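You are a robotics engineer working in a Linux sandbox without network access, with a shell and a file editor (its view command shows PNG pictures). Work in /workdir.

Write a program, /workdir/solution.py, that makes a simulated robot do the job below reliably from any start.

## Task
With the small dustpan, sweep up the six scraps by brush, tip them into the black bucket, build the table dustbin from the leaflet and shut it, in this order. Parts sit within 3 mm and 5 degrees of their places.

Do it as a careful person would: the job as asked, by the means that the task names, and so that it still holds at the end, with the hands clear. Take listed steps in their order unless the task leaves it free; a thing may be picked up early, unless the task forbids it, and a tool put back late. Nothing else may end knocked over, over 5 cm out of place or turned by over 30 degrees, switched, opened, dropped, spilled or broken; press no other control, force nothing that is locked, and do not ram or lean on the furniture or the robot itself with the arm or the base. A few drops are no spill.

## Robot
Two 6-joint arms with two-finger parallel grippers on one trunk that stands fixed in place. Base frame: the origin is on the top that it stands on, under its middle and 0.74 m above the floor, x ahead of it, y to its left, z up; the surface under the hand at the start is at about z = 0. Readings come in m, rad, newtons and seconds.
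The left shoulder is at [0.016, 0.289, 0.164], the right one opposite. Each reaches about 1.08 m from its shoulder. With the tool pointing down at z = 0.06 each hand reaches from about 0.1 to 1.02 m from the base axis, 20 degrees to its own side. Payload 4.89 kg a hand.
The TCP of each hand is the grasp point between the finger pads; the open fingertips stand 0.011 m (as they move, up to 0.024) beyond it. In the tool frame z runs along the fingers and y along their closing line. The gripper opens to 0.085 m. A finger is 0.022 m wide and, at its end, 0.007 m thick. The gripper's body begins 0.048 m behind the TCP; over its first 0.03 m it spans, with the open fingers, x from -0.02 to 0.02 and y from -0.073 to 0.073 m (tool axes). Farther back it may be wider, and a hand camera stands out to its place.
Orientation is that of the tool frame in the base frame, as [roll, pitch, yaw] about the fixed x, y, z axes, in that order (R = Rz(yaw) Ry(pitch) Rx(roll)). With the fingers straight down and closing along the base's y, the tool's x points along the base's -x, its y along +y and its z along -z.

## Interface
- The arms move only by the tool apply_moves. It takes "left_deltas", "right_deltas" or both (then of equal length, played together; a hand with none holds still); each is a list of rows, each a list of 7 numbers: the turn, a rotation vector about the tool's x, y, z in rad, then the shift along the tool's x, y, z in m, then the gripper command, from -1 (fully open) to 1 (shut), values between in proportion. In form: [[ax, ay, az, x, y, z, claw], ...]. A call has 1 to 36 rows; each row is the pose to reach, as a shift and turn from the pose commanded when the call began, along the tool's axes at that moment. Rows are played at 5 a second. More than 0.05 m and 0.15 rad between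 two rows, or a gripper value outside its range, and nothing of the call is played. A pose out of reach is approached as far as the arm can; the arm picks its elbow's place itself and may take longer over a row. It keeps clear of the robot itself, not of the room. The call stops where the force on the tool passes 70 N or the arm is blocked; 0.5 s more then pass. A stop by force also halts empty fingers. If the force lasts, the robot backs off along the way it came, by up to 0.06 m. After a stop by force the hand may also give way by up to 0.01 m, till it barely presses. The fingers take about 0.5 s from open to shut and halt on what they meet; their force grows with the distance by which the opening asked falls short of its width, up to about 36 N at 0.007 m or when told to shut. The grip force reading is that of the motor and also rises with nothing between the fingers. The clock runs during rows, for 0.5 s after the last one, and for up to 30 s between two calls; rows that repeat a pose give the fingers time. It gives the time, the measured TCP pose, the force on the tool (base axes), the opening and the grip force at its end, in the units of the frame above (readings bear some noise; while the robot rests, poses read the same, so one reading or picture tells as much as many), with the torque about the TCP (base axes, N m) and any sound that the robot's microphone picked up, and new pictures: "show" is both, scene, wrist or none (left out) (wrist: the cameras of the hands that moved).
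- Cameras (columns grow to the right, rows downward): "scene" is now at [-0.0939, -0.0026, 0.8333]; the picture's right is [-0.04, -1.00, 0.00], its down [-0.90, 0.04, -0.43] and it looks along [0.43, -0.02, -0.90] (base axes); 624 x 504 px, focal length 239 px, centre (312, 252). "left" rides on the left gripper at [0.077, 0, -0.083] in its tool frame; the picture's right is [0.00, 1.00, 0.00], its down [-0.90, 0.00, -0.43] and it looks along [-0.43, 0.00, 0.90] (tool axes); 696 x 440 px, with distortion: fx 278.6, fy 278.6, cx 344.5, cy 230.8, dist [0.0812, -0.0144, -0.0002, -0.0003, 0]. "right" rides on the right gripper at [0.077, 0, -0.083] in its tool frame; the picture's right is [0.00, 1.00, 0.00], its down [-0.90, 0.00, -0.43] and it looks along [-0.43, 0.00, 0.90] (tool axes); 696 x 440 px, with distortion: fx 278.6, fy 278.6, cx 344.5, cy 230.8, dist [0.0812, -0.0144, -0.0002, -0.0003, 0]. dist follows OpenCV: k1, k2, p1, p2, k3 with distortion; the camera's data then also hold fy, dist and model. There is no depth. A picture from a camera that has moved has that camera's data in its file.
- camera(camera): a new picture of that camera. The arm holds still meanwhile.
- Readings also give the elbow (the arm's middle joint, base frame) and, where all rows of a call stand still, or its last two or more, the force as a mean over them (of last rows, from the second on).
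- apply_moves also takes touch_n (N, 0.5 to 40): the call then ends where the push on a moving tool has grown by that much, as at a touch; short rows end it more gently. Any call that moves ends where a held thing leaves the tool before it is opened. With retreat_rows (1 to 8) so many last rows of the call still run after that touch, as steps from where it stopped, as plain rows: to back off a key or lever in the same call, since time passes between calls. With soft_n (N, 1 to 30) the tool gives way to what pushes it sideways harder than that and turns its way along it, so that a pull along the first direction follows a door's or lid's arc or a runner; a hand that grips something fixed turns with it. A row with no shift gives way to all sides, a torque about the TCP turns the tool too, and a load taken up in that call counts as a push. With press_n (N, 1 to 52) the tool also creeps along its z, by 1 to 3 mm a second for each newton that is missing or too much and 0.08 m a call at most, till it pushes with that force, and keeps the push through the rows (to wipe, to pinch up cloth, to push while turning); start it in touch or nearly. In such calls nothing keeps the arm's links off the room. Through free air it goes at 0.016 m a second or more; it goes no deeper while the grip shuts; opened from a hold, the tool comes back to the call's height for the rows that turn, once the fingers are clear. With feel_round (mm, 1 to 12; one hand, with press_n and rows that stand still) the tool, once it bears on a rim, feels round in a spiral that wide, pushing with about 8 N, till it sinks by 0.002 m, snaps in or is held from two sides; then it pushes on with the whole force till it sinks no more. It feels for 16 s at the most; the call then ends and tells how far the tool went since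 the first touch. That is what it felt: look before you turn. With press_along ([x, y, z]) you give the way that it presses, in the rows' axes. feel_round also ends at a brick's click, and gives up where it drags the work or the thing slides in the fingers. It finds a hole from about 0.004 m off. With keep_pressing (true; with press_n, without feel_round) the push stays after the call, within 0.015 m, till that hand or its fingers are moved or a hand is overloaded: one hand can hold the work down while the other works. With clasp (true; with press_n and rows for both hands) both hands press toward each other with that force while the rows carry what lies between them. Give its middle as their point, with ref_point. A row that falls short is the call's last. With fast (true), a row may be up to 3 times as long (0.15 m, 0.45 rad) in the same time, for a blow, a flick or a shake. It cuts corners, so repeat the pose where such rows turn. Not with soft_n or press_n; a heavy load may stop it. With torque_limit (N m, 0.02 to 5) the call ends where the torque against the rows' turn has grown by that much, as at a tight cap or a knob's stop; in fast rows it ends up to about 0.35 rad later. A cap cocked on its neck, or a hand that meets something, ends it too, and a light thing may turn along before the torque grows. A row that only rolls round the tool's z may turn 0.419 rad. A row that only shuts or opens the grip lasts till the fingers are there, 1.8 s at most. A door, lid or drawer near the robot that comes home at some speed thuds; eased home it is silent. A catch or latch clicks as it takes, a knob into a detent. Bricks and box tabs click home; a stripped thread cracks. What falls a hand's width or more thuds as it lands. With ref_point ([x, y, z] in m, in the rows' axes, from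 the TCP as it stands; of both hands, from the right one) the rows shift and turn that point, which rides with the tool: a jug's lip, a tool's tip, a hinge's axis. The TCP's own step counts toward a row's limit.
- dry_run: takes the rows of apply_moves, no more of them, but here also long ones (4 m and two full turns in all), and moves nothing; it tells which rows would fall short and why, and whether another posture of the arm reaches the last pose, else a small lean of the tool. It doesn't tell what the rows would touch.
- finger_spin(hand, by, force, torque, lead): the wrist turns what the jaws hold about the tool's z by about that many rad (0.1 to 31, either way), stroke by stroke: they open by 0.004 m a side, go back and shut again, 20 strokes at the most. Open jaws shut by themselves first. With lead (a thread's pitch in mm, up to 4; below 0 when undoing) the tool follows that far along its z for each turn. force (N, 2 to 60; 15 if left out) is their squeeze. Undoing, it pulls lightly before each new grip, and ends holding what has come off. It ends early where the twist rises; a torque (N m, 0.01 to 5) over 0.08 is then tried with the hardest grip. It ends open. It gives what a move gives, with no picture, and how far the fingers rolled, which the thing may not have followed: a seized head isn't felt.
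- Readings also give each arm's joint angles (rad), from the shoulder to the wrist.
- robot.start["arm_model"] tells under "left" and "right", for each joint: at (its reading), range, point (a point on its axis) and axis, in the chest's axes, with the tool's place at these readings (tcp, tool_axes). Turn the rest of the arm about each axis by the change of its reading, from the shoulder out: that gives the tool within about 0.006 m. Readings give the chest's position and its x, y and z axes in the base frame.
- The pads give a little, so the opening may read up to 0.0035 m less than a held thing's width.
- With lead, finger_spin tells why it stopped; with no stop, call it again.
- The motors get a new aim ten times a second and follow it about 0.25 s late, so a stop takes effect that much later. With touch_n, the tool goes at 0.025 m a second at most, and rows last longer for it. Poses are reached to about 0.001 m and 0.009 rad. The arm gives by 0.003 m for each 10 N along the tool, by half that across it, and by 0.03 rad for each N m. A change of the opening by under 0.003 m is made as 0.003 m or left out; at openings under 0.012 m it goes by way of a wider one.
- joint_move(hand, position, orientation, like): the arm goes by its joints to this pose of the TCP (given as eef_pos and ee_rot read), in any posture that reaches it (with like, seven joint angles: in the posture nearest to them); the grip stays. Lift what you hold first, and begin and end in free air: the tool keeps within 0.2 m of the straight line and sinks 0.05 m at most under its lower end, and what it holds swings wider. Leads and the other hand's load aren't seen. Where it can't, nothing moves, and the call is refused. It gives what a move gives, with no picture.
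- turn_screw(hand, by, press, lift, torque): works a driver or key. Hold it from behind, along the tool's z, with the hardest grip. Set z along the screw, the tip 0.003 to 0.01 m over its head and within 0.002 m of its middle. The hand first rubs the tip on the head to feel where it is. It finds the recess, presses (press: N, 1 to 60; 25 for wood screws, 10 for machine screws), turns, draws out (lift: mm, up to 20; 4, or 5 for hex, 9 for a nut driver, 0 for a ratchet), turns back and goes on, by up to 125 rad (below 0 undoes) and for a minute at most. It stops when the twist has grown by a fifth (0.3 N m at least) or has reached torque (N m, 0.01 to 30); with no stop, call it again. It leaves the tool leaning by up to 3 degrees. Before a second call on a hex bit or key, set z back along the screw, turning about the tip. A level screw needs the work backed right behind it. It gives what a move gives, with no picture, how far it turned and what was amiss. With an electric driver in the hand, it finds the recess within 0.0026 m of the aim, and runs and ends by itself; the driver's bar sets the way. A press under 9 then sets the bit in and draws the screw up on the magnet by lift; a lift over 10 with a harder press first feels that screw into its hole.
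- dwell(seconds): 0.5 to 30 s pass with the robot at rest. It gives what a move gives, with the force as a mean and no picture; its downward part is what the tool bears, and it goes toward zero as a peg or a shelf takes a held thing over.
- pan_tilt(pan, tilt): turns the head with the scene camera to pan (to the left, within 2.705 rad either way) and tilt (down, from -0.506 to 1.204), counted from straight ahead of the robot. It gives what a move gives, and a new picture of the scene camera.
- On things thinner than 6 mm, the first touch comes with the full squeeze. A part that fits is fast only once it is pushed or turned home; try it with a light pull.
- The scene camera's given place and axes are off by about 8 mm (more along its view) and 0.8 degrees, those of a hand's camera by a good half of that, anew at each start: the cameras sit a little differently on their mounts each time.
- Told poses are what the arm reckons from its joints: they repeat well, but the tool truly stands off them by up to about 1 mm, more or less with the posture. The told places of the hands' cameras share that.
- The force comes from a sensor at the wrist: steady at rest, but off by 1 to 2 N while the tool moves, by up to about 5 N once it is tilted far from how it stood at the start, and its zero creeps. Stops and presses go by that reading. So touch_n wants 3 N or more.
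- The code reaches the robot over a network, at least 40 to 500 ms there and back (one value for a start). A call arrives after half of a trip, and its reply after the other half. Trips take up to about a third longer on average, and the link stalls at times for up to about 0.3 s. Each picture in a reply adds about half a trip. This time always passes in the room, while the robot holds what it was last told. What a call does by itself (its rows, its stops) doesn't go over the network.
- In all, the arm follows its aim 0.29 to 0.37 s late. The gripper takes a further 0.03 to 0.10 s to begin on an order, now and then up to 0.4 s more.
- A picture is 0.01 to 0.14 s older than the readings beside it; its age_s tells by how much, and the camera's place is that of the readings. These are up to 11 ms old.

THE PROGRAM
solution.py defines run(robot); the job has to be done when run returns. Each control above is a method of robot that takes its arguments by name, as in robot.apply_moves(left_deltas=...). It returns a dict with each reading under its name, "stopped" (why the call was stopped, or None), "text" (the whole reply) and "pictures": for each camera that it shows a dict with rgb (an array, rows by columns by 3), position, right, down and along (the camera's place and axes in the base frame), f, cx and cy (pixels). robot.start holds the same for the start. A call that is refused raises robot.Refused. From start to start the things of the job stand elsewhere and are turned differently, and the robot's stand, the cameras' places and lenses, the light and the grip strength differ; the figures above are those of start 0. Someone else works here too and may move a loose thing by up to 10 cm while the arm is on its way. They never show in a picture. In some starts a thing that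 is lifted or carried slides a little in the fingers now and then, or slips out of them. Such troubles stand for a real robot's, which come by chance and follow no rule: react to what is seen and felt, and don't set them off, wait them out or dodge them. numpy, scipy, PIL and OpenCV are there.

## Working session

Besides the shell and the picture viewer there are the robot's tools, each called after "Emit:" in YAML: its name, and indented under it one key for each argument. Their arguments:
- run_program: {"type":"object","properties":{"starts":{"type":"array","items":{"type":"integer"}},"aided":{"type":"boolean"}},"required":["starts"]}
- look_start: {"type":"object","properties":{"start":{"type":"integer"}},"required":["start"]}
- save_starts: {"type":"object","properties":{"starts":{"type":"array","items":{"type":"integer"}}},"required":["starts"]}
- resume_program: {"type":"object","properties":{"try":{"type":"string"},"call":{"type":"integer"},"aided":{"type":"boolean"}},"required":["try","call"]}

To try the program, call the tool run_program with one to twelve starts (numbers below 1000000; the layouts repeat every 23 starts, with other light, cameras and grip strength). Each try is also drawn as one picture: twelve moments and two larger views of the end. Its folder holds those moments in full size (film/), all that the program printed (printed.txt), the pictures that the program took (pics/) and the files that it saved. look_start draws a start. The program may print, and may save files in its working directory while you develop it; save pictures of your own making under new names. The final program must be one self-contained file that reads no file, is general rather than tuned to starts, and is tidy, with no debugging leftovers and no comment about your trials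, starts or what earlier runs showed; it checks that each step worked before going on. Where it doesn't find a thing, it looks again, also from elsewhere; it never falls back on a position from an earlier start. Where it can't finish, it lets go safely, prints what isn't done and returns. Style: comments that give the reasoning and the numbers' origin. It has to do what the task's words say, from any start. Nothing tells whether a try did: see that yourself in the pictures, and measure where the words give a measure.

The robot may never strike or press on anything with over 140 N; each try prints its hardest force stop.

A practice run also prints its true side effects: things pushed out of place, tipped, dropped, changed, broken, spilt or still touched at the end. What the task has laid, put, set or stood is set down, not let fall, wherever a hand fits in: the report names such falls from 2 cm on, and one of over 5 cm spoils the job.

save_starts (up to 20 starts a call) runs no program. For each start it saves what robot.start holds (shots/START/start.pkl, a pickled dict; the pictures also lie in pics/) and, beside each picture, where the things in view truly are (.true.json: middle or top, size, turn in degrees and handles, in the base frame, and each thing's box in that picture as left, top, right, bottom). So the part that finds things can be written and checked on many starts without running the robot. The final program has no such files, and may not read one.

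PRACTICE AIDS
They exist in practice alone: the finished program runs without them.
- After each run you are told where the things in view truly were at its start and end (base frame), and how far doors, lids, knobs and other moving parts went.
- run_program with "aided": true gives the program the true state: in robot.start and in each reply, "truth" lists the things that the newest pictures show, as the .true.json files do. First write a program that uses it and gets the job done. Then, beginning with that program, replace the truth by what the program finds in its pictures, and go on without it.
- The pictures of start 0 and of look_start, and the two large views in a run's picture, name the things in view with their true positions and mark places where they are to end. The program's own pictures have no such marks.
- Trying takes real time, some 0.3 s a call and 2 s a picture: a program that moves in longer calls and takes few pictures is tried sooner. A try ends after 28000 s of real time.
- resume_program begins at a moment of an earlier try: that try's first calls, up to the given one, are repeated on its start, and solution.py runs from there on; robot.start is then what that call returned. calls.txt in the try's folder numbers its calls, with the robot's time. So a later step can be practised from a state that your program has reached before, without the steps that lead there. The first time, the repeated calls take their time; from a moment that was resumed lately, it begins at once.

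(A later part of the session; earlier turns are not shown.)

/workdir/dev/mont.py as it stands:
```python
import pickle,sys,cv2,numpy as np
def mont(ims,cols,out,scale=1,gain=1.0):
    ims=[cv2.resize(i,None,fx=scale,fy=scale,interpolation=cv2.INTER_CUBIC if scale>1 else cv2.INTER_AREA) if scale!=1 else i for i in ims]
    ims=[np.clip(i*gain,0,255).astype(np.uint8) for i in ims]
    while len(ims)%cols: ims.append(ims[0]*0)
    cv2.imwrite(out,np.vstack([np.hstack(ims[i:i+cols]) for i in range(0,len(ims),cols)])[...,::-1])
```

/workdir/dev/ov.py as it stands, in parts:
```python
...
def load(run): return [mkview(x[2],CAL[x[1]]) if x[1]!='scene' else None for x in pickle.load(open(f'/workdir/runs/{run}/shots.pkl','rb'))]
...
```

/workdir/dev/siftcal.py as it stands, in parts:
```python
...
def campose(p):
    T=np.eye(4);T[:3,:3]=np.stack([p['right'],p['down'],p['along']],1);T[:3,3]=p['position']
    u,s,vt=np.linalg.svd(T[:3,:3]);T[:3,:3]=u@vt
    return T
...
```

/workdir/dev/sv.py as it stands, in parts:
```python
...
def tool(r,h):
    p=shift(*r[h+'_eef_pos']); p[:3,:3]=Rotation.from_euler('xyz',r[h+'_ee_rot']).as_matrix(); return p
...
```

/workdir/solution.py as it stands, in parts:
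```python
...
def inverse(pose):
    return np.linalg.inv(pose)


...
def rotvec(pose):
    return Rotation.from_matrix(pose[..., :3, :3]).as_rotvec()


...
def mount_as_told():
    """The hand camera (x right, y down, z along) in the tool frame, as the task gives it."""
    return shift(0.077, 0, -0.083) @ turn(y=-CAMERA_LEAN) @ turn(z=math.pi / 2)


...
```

View /workdir/pics/lay.png

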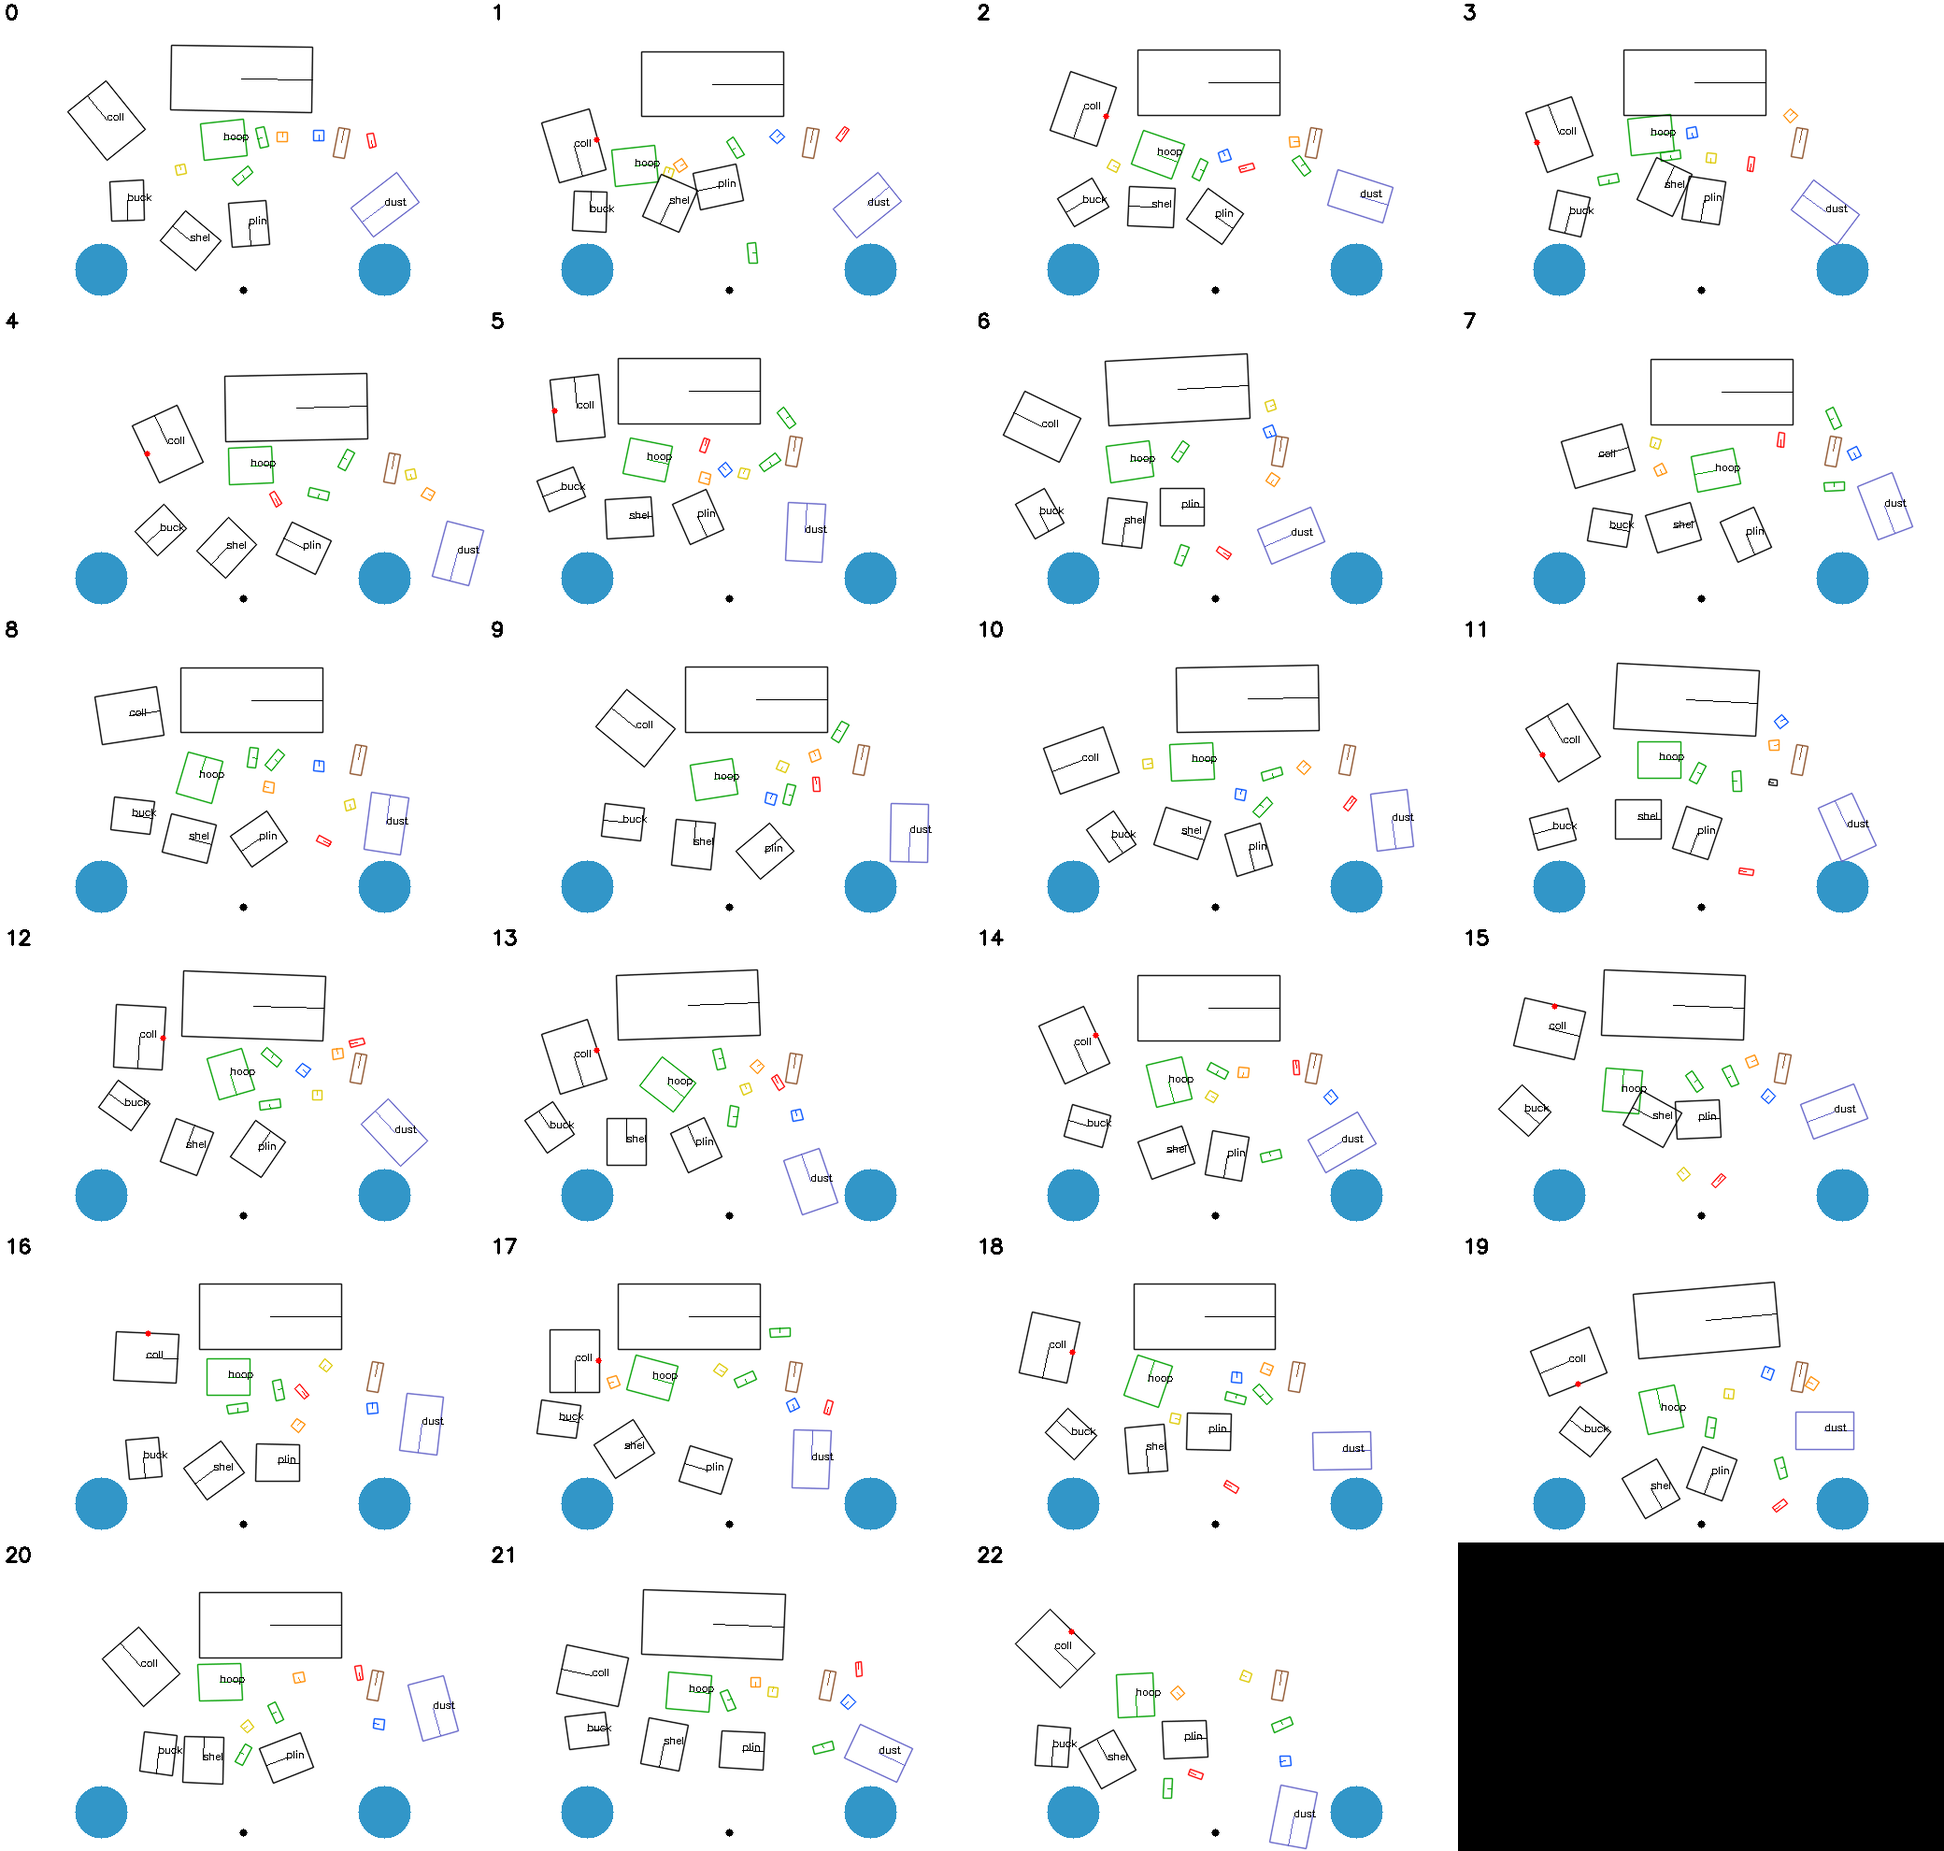

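View /workdir/pics/leaf0.png

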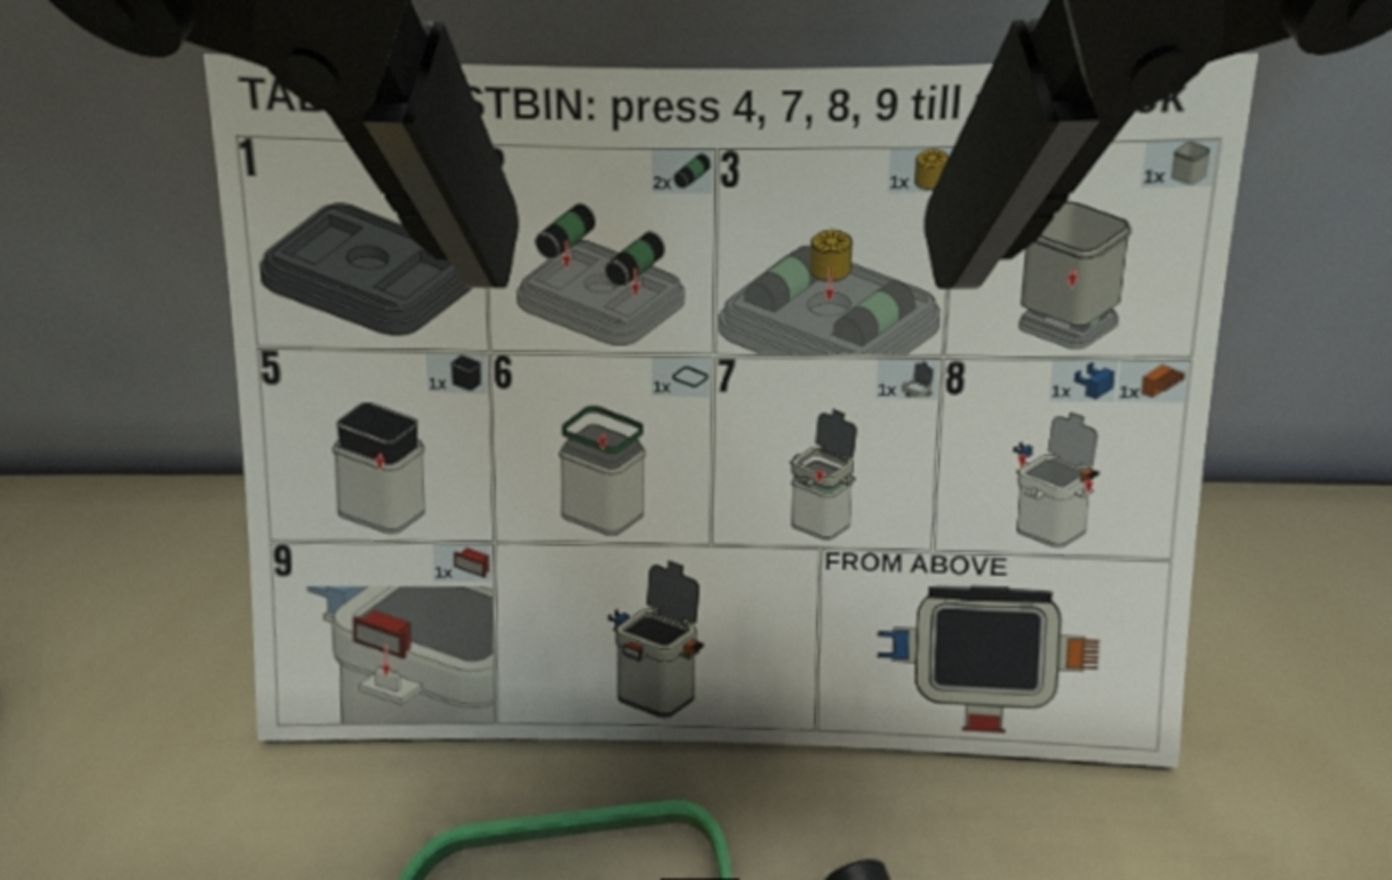

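```bash
cd /workdir && ls runs/016_start0 runs/017_start0; for r in 015 016 017 018; do echo "== $r"; [ -f runs/${r}_start0/solution.py ] && sed -n '/^def run/,$p' runs/${r}_start0/solution.py | cut -c1-220; done; cut -c1-200 runs/016_start0/log.txt | head -40
python3 - <<'E'
import sys,pickle; sys.path.insert(0,'dev')
from sv import *
for n in (0,1,2,5,9):
    s=pickle.load(open(f'shots/{n}/start.pkl','rb'))
    m=inverse(mount_as_told())@inverse(tool(s,'left'))@campose(s['pictures']['left'])
    print(n,np.round(m[:3,3]*1000,2),np.round(rotvec(m),4),s['left_ee_rot'],s['pictures']['left']['position'],s['pictures']['left']['right'])
print([k for k in s],[k for k in s['pictures']['left']])
E
```

```text
runs/016_start0:
calls.txt
film
film.png
log.txt
pics
printed.txt
shots.pkl
solution.py

runs/017_start0:
calls.txt
film
film.png
log.txt
pics
printed.txt
shots.pkl
solution.py
== 015
def run(robot):
    L=Lab(robot); L.resume(); h='right'
    PL=flat(0.196,-0.020,4.5*DEG)
    B=flat(0.198,-0.023,6*DEG,0.046)
    G=shift(0,-0.0475,0.114+0.0244-0.007)@DOWN@turn(z=math.pi)
    L.grip(h,0.02); L.fly(h,B@G,0.22); L.grip(h,0); L.say(h,'grip bucket'); L.glide(h,PL@shift(z=0.0465)@G,0.1); L.grip(h,0.014); L.up(h,0.24); L.shot('left','centred'); L.tr('bucket')
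    H=flat(0.444,0.058,96*DEG)
    G=shift(0,0.052,0.012+0.0244-0.006)@DOWN; T=L.best(h,H@G); G=inverse(H)@T
    L.grip(h,0.02); L.fly(h,T,0.24); L.grip(h,0); L.say(h,'grip hoop'); L.up(h,0.24,0.5); L.shot(h,'hoop held'); L.tr('hoop')
    P2=shift(0.001,0.001)@PL@turn(z=math.pi)
    L.fly(h,P2@G,0.24,0.17); L.shot(h,'hoop over'); L.tr('hoop')
    L.lower(h,shift(z=0.14)@P2@G); L.shot('left','hoop down'); L.tr('hoop','bucket')
    L.grip(h,0.014); L.up(h,0.24); L.shot('left','hoop in'); L.tr('hoop','shell','bucket'); L.fly(h,PARK[h],0.3)
    # collar: truth middle is 0.0125 toward the front of the ring's middle
    h='left'
    C=flat(0.502,0.404,39.5*DEG)@shift(0,0.0125)
    G=shift(0.025,-0.0525,0.03+0.022-0.02)@DOWN; T=L.best(h,C@G); G=inverse(C)@T
    L.grip(h,0.03); L.fly(h,T,0.3); L.shot(h,'collar open'); L.grip(h,0); L.say(h,'grip collar'); L.up(h,0.24,0.5); L.say(h,'lifted'); L.shot(h,'collar held'); L.tr('collar')
    L.grip('right',0.085); L.fly('right',camera_on((0.196,-0.02,0.16),0.24,100,70),0.3)
    L.fly(h,PL@G,0.24,0.19); L.shot(h,'collar over'); L.shot('right','collar over'); L.tr('collar')
    L.lower(h,shift(z=0.12)@PL@G); L.shot('right','collar down'); L.tr('collar','hoop','bucket')
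    L.grip(h,0.028); L.up(h,0.33); L.shot('right','collar on'); L.tr('collar','hoop','bucket','shell','lid')
== 016
def run(robot):
    L=Lab(robot); L.resume()
    C=flat(0.1962,-0.0193,4.7*DEG,0.140); lean=20*DEG
    L.fly('right',PARK['right'],0.33)
    for h,s in (('left',-1),('right',1)):
        L.grip(h,0)
        T=C@flat(s*0.061,0,90*DEG,0.031)@turn(x=s*lean)@DOWN@shift(z=-0.0244)
        log(h,T[:3,:3],joints(h,T[None])[0][0])
        L.fly(h,T,0.33,0.012); L.lower(h,shift(z=-0.01)@T)
    for n in (5,8,11,15,20):
        r=L.press2(n); L.shot('scene','pressed'); L.tr('collar')
        if 'heard' in r: break
    for h in HANDS: L.up(h,0.33)
    L.fly('left',PARK['left'],0.33); h='right'; L.grip('left',0.085)
    # clips: the body's middle lies opposite the prongs
    for name,src,dst in (('comb',flat(0.453,-0.117,1*DEG)@shift(-0.0075),C@flat(0.083,0,0)),('hook',flat(0.458,-0.225,0)@shift(-0.0085),C@flat(-0.083,0,math.pi))):
        for G in (shift(z=0.008+0.0215)@DOWN,shift(z=0.008+0.0215)@DOWN@turn(z=math.pi)):
            if min(joints(h,np.array([src@G,dst@G]))[1])>0 and (G[0,0]>0 or name=='hook'): break
        log(G[0,0])
        L.grip(h,0.042); L.fly(h,src@G,0.33); L.grip(h,0); L.say(h,'grip '+name); L.up(h,0.33); L.shot(h,name+' held'); L.tr(name)
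        L.fly(h,dst@G,0.33,0.03); L.shot(h,name+' over'); L.tr(name,'collar')
        L.lower(h,shift(z=-0.005)@dst@G); L.shot(h,name+' down'); L.tr(name,'collar')
        for n in (5,10,15,20,25):
            r=L.press(h,n); L.shot(h,'pressed'); L.tr(name)
            if 'heard' in r: break
        L.grip(h,0.042); L.up(h,0.33); L.shot(h,name+' on'); L.tr(name,'collar','lid')
== 017
def run(robot):
    L=Lab(robot); L.resume()
    C=flat(0.1962,-0.0193,4.7*DEG,0.140); lean=20*DEG
    L.glide('right',shift(0.12,-0.2,0.1)@L.aim['right']); L.fly('right',PARK['right'],0.33); L.fly('left',PARK['left'],0.33); h='right'; L.grip('left',0.085)
    # clips: the body's middle lies opposite the prongs
    for name,src,dst in (('comb',flat(0.453,-0.117,1*DEG)@shift(-0.0075),C@flat(0.083,0,0)),('hook',flat(0.458,-0.225,0)@shift(-0.0085),C@flat(-0.083,0,math.pi))):
        for G in (shift(z=0.008+0.0215)@DOWN,shift(z=0.008+0.0215)@DOWN@turn(z=math.pi)):
            if min(joints(h,np.array([src@G,dst@G]))[1])>0 and (G[0,0]>0 or name=='hook'): break
        log(G[0,0])
        L.grip(h,0.042); L.fly(h,src@G,0.33); L.grip(h,0); L.say(h,'grip '+name); L.up(h,0.33); L.shot(h,name+' held'); L.tr(name)
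        L.fly(h,dst@G,0.33,0.03); L.shot(h,name+' over'); L.tr(name,'collar')
        L.lower(h,shift(z=-0.005)@dst@G); L.shot(h,name+' down'); L.tr(name,'collar')
        for n in (5,10,15,20,25):
            r=L.press(h,n); L.shot(h,'pressed'); L.tr(name)
            if 'heard' in r: break
        L.grip(h,0.042); L.up(h,0.33); L.shot(h,name+' on'); L.tr(name,'collar')
    L.fly(h,PARK[h],0.33); L.fly('left',camera_on((0.196,-0.02,0.16),0.22,-160,50),0.35); L.shot('left','clips')
== 018
def run(robot):
    L=Lab(robot); h='right'
    for k in HANDS: L.up(k,0.34)
    L.go('left',PARK['left'])
    P0=flat(0.251,-0.421,37*DEG); P1=flat(0.31,-0.305-0.0855,math.pi)
    for G in (shift(0.054,-0.005,0.04+0.024-0.02)@DOWN@turn(z=s*math.pi/2) for s in (1,-1)):
        log(joints(h,np.array([P0@G,P1@G]))[1])
        if joints(h,np.array([P0@G,P1@G]))[1].min()>-0.02: break
    JOINT_HIGH[2]=2.78
    L.grip(h,0.02); L.fly(h,P0@G,0.15); L.grip(h,0); L.say(h,'grip pan'); L.up(h,0.12); L.say(h,'up'); L.shot(h,'pan held'); L.tr('pan')
    L.fly(h,P1@G,0.12,0.012); L.lower(h,shift(z=-0.005)@P1@G); L.grip(h,0.02); L.up(h,0.15); L.shot(h,'pan put'); L.tr('pan')
    B=flat(0.435,-0.292,-10*DEG); G=shift(z=0.055)@DOWN; T=L.best(h,B@G)
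    L.grip(h,0.046); L.fly(h,T,0.15); L.grip(h,0); L.say(h,'grip brush'); L.up(h,0.15); L.say(h,'up'); L.shot(h,'brush held'); L.tr('brush','bristles')
    L.grip('left',0.085); L.fly('left',camera_on((0.28,-0.25,0.0),0.38,-100,50),0.33)
    lip=np.array([0.31,-0.305])
    for i in range(7):
        tr=L.shot('left','before'); S=np.array([t['centre'] for t in tr if 'crumb' in t['name'] or 'wrapper' in t['name']]); log(S); L.tr('pan')
        out=[s[:2] for s in S if s[1]>lip[1]-0.022]
        if not out: break
        s=max(out,key=lambda s:abs(s[0]-lip[0]))
        if abs(s[0]-lip[0])>0.032: goal=np.array([lip[0]+np.sign(s[0]-lip[0])*0.02,min(s[1],-0.2)]); into=False
        else: s=np.array([lip[0],max(o[1] for o in out)]); goal=lip+[0,-0.045]; into=True
        d=(goal-s)/norm(goal-s); yaw=math.atan2(d[1],d[0])+math.pi/2
        pose=lambda p,z:flat(p[0],p[1],yaw,0.0555+z)@DOWN
        A=L.best(h,pose(s-0.035*d,0)); F=inverse(pose(s-0.035*d,0))@A
        if not L.fly(h,A,0.11): continue
        if into:
            L.glide(h,pose(lip-0.015*d,0)@F,0.25); L.say(h,'at lip'); L.shot('left','at lip'); L.tr('bristles')
            L.follow(h,np.array([pose(lip+0.008*d,0.0035)@F,pose(lip+0.03*d,0.0035)@F]),0.25); L.say(h,'in'); L.shot('left','in'); L.tr('bristles')
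        else: L.glide(h,pose(goal-0.022*d,0)@F,0.25); L.say(h,'pushed')
        L.up(h,0.11)
    L.fly(h,T,0.15,0.01); L.lower(h,shift(z=-0.005)@T); L.grip(h,0.046); L.up(h,0.15); L.shot('left','brush back'); L.tr('brush')
left [[0.0819, -0.9365, 0.3409], [-0.9966, -0.077, 0.028], [0.0, -0.342, -0.9397]] [1.3039, -0.0459, 2.0757, 2.0966, 1.9137, 2.9452]
8 lower stopped in row 6 (left hand): the force on the tool changed by as much as was asked; the commanded pose now lies on the row's line, as far along as the tool got p [0.127, -0.0257, 0.1931] gap 
right [[0.0819, -0.9365, -0.3409], [-0.9966, -0.077, -0.028], [0.0, 0.342, -0.9397]] [0.693, 0.0535, 1.8778, 1.6416, 1.3733, -0.9887]
12 lower stopped in row 6 (right hand): the force on the tool changed by as much as was asked; the commanded pose now lies on the row's line, as far along as the tool got p [0.2656, -0.0132, 0.1935] g
13 press2 5 None p [0.1272, -0.0259, 0.193] gap 0.0 gf 28.2 F [-1.2, 0.2, 2.5] T [0.05, -0.14, 0.04]
13 press2 5 None p [0.2654, -0.0131, 0.1934] gap 0.0 gf 29.4 F [2.5, -0.9, 6.1] T [0.05, 0.09, 0.01]
   truth lid collar [0.197, -0.032, 0.159] 5.0 0 [0.141, 0.177] 
15 press2 8 None p [0.1273, -0.0261, 0.1928] gap 0.0 gf 29.0 F [-3.8, 1.0, 7.3] T [0.07, -0.11, 0.07]
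15 press2 8 None p [0.2654, -0.013, 0.1933] gap 0.0 gf 29.1 F [2.6, -1.2, 6.3] T [0.07, 0.06, 0.02]
   truth lid collar [0.197, -0.032, 0.159] 5.0 0 [0.141, 0.177] 
   TEXT 17 heard: snap
17 press2 11 None p [0.1274, -0.0258, 0.1921] gap 0.0 gf 29.1 F [-4.1, 2.1, 10.5] T [0.06, -0.05, 0.02]
17 press2 11 None p [0.2651, -0.0133, 0.1924] gap 0.0 gf 28.8 F [4.2, -2.5, 11.0] T [0.05, 0.06, -0.01]
   extra ['heard: snap'] ['stopped', 'text', 't', 'heard', 'truth', 'pictures']
   truth lid collar [0.197, -0.032, 0.158] 5.0 0 [0.14, 0.176] 
   TEXT 21 left hand out of reach, approached as far as the arm can: row 6 (row 6: the arm would meet the other arm; short by 0.019 m and 0.07 rad)
   TEXT 21 stops so far: 1, the hardest at 102 N
   TEXT 21 stopped in row 6 (left hand): the force on the tool passed its limit at 102 N (the readings are from after the stop) (hand on the other arm); the commanded pose is now the measured one
left stopped in row 6 (left hand): the force on the tool passed its limit at 102 N (the readings are from after the stop) (hand on the other arm); the commanded pose is now the measured one
   TEXT 22 stops so far: 2, the hardest at 102 N
   TEXT 22 stopped in row 5 (left hand): the force on the tool passed its limit at 73 N (the readings are from after the stop); the commanded pose is now the measured one
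fly stopped in row 5 (left hand): the force on the tool passed its limit at 73 N (the readings are from after the stop); the commanded pose is now the measured one
   TEXT 23 stops so far: 2, the hardest at 102 N
SHORT left 0.0097 0.0162
1.0
   TEXT 24 stops so far: 2, the hardest at 102 N
SHORT right 0.0401 0.2238
   TEXT 25 stops so far: 2, the hardest at 102 N
SHORT right 0.0131 0.0606
   TEXT 26 stops so far: 2, the hardest at 102 N
   TEXT 27 stops so far: 2, the hardest at 102 N
27 grip comb p [0.4452, -0.117, 0.0303] gap 0.03 gf 35.9 F [-1.2, -0.9, 3.5] T [0.07, -0.08, 0.02]
   TEXT 28 stops so far: 2, the hardest at 102 N
   truth brush comb [0.454, -0.117, 0.311] 1.0 0 [0.3, 0.322] 
   TEXT 30 stops so far: 2, the hardest at 102 N
SHORT right 0.0133 0.1354
   TEXT 31 right hand out of reach, approached as far as the arm can: row 4 (row 4: the arm would meet the other arm; short by 0.023 m and 0.017 rad)
   TEXT 31 stops so far: 3, the hardest at 102 N
   TEXT 31 stopped in row 5 (left hand): the force on the tool passed its limit at 71 N (the readings are from after the stop) (hand on the other arm); the commanded pose is now the measured one
fly stopped in row 5 (left hand): the force on the tool passed its limit at 71 N (the readings are from after the stop) (hand on the other arm); the commanded pose is now the measured one
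0 [-0.32  0.49  0.12] [ 0.     -0.001   0.0001] [3.141, 0.0, 3.142] [0.4733 0.1112 0.3936] [ 1.e-04  1.e+00 -2.e-04]
1 [0.3  0.55 0.48] [-0.0003 -0.0024  0.0002] [-3.142, 0.0, -3.142] [0.4487 0.1982 0.3949] [ 0.0016  1.     -0.0016]
2 [-0.51 -0.54 -0.26] [-0.0002  0.0003  0.002 ] [-3.14, 0.0, -3.14] [0.4671 0.1339 0.4028] [ 1.e-04  1.e+00 -5.e-04]
5 [ 0.43 -0.1  -0.49] [ 0.0027  0.0001 -0.0011] [3.141, 0.0, 3.14] [0.4402 0.3798 0.3386] [6.e-04 1.e+00 2.e-04]
9 [-0.6  -0.28 -0.35] [-0.0008 -0.0003 -0.0001] [3.141, 0.0, -3.141] [ 0.4835 -0.0105  0.4119] [-6.e-04  1.e+00  3.e-04]
['stopped', 'text', 't', 'left_eef_pos', 'left_ee_rot', 'left_force', 'left_torque', 'left_finger_gap', 'left_finger_force', 'left_joint angles', 'left_elbow', 'right_eef_pos', 'right_ee_rot', 'right_force', 'right_torque', 'right_finger_gap', 'right_finger_force', 'right_joint angles', 'right_elbow', 'chest position', 'chest axes', 'head pan, tilt', 'pictures', 'arm_model'] ['position', 'right', 'down', 'along', 'f', 'cx', 'cy', 'fy', 'dist', 'model', 'age_s', 'rgb']
```

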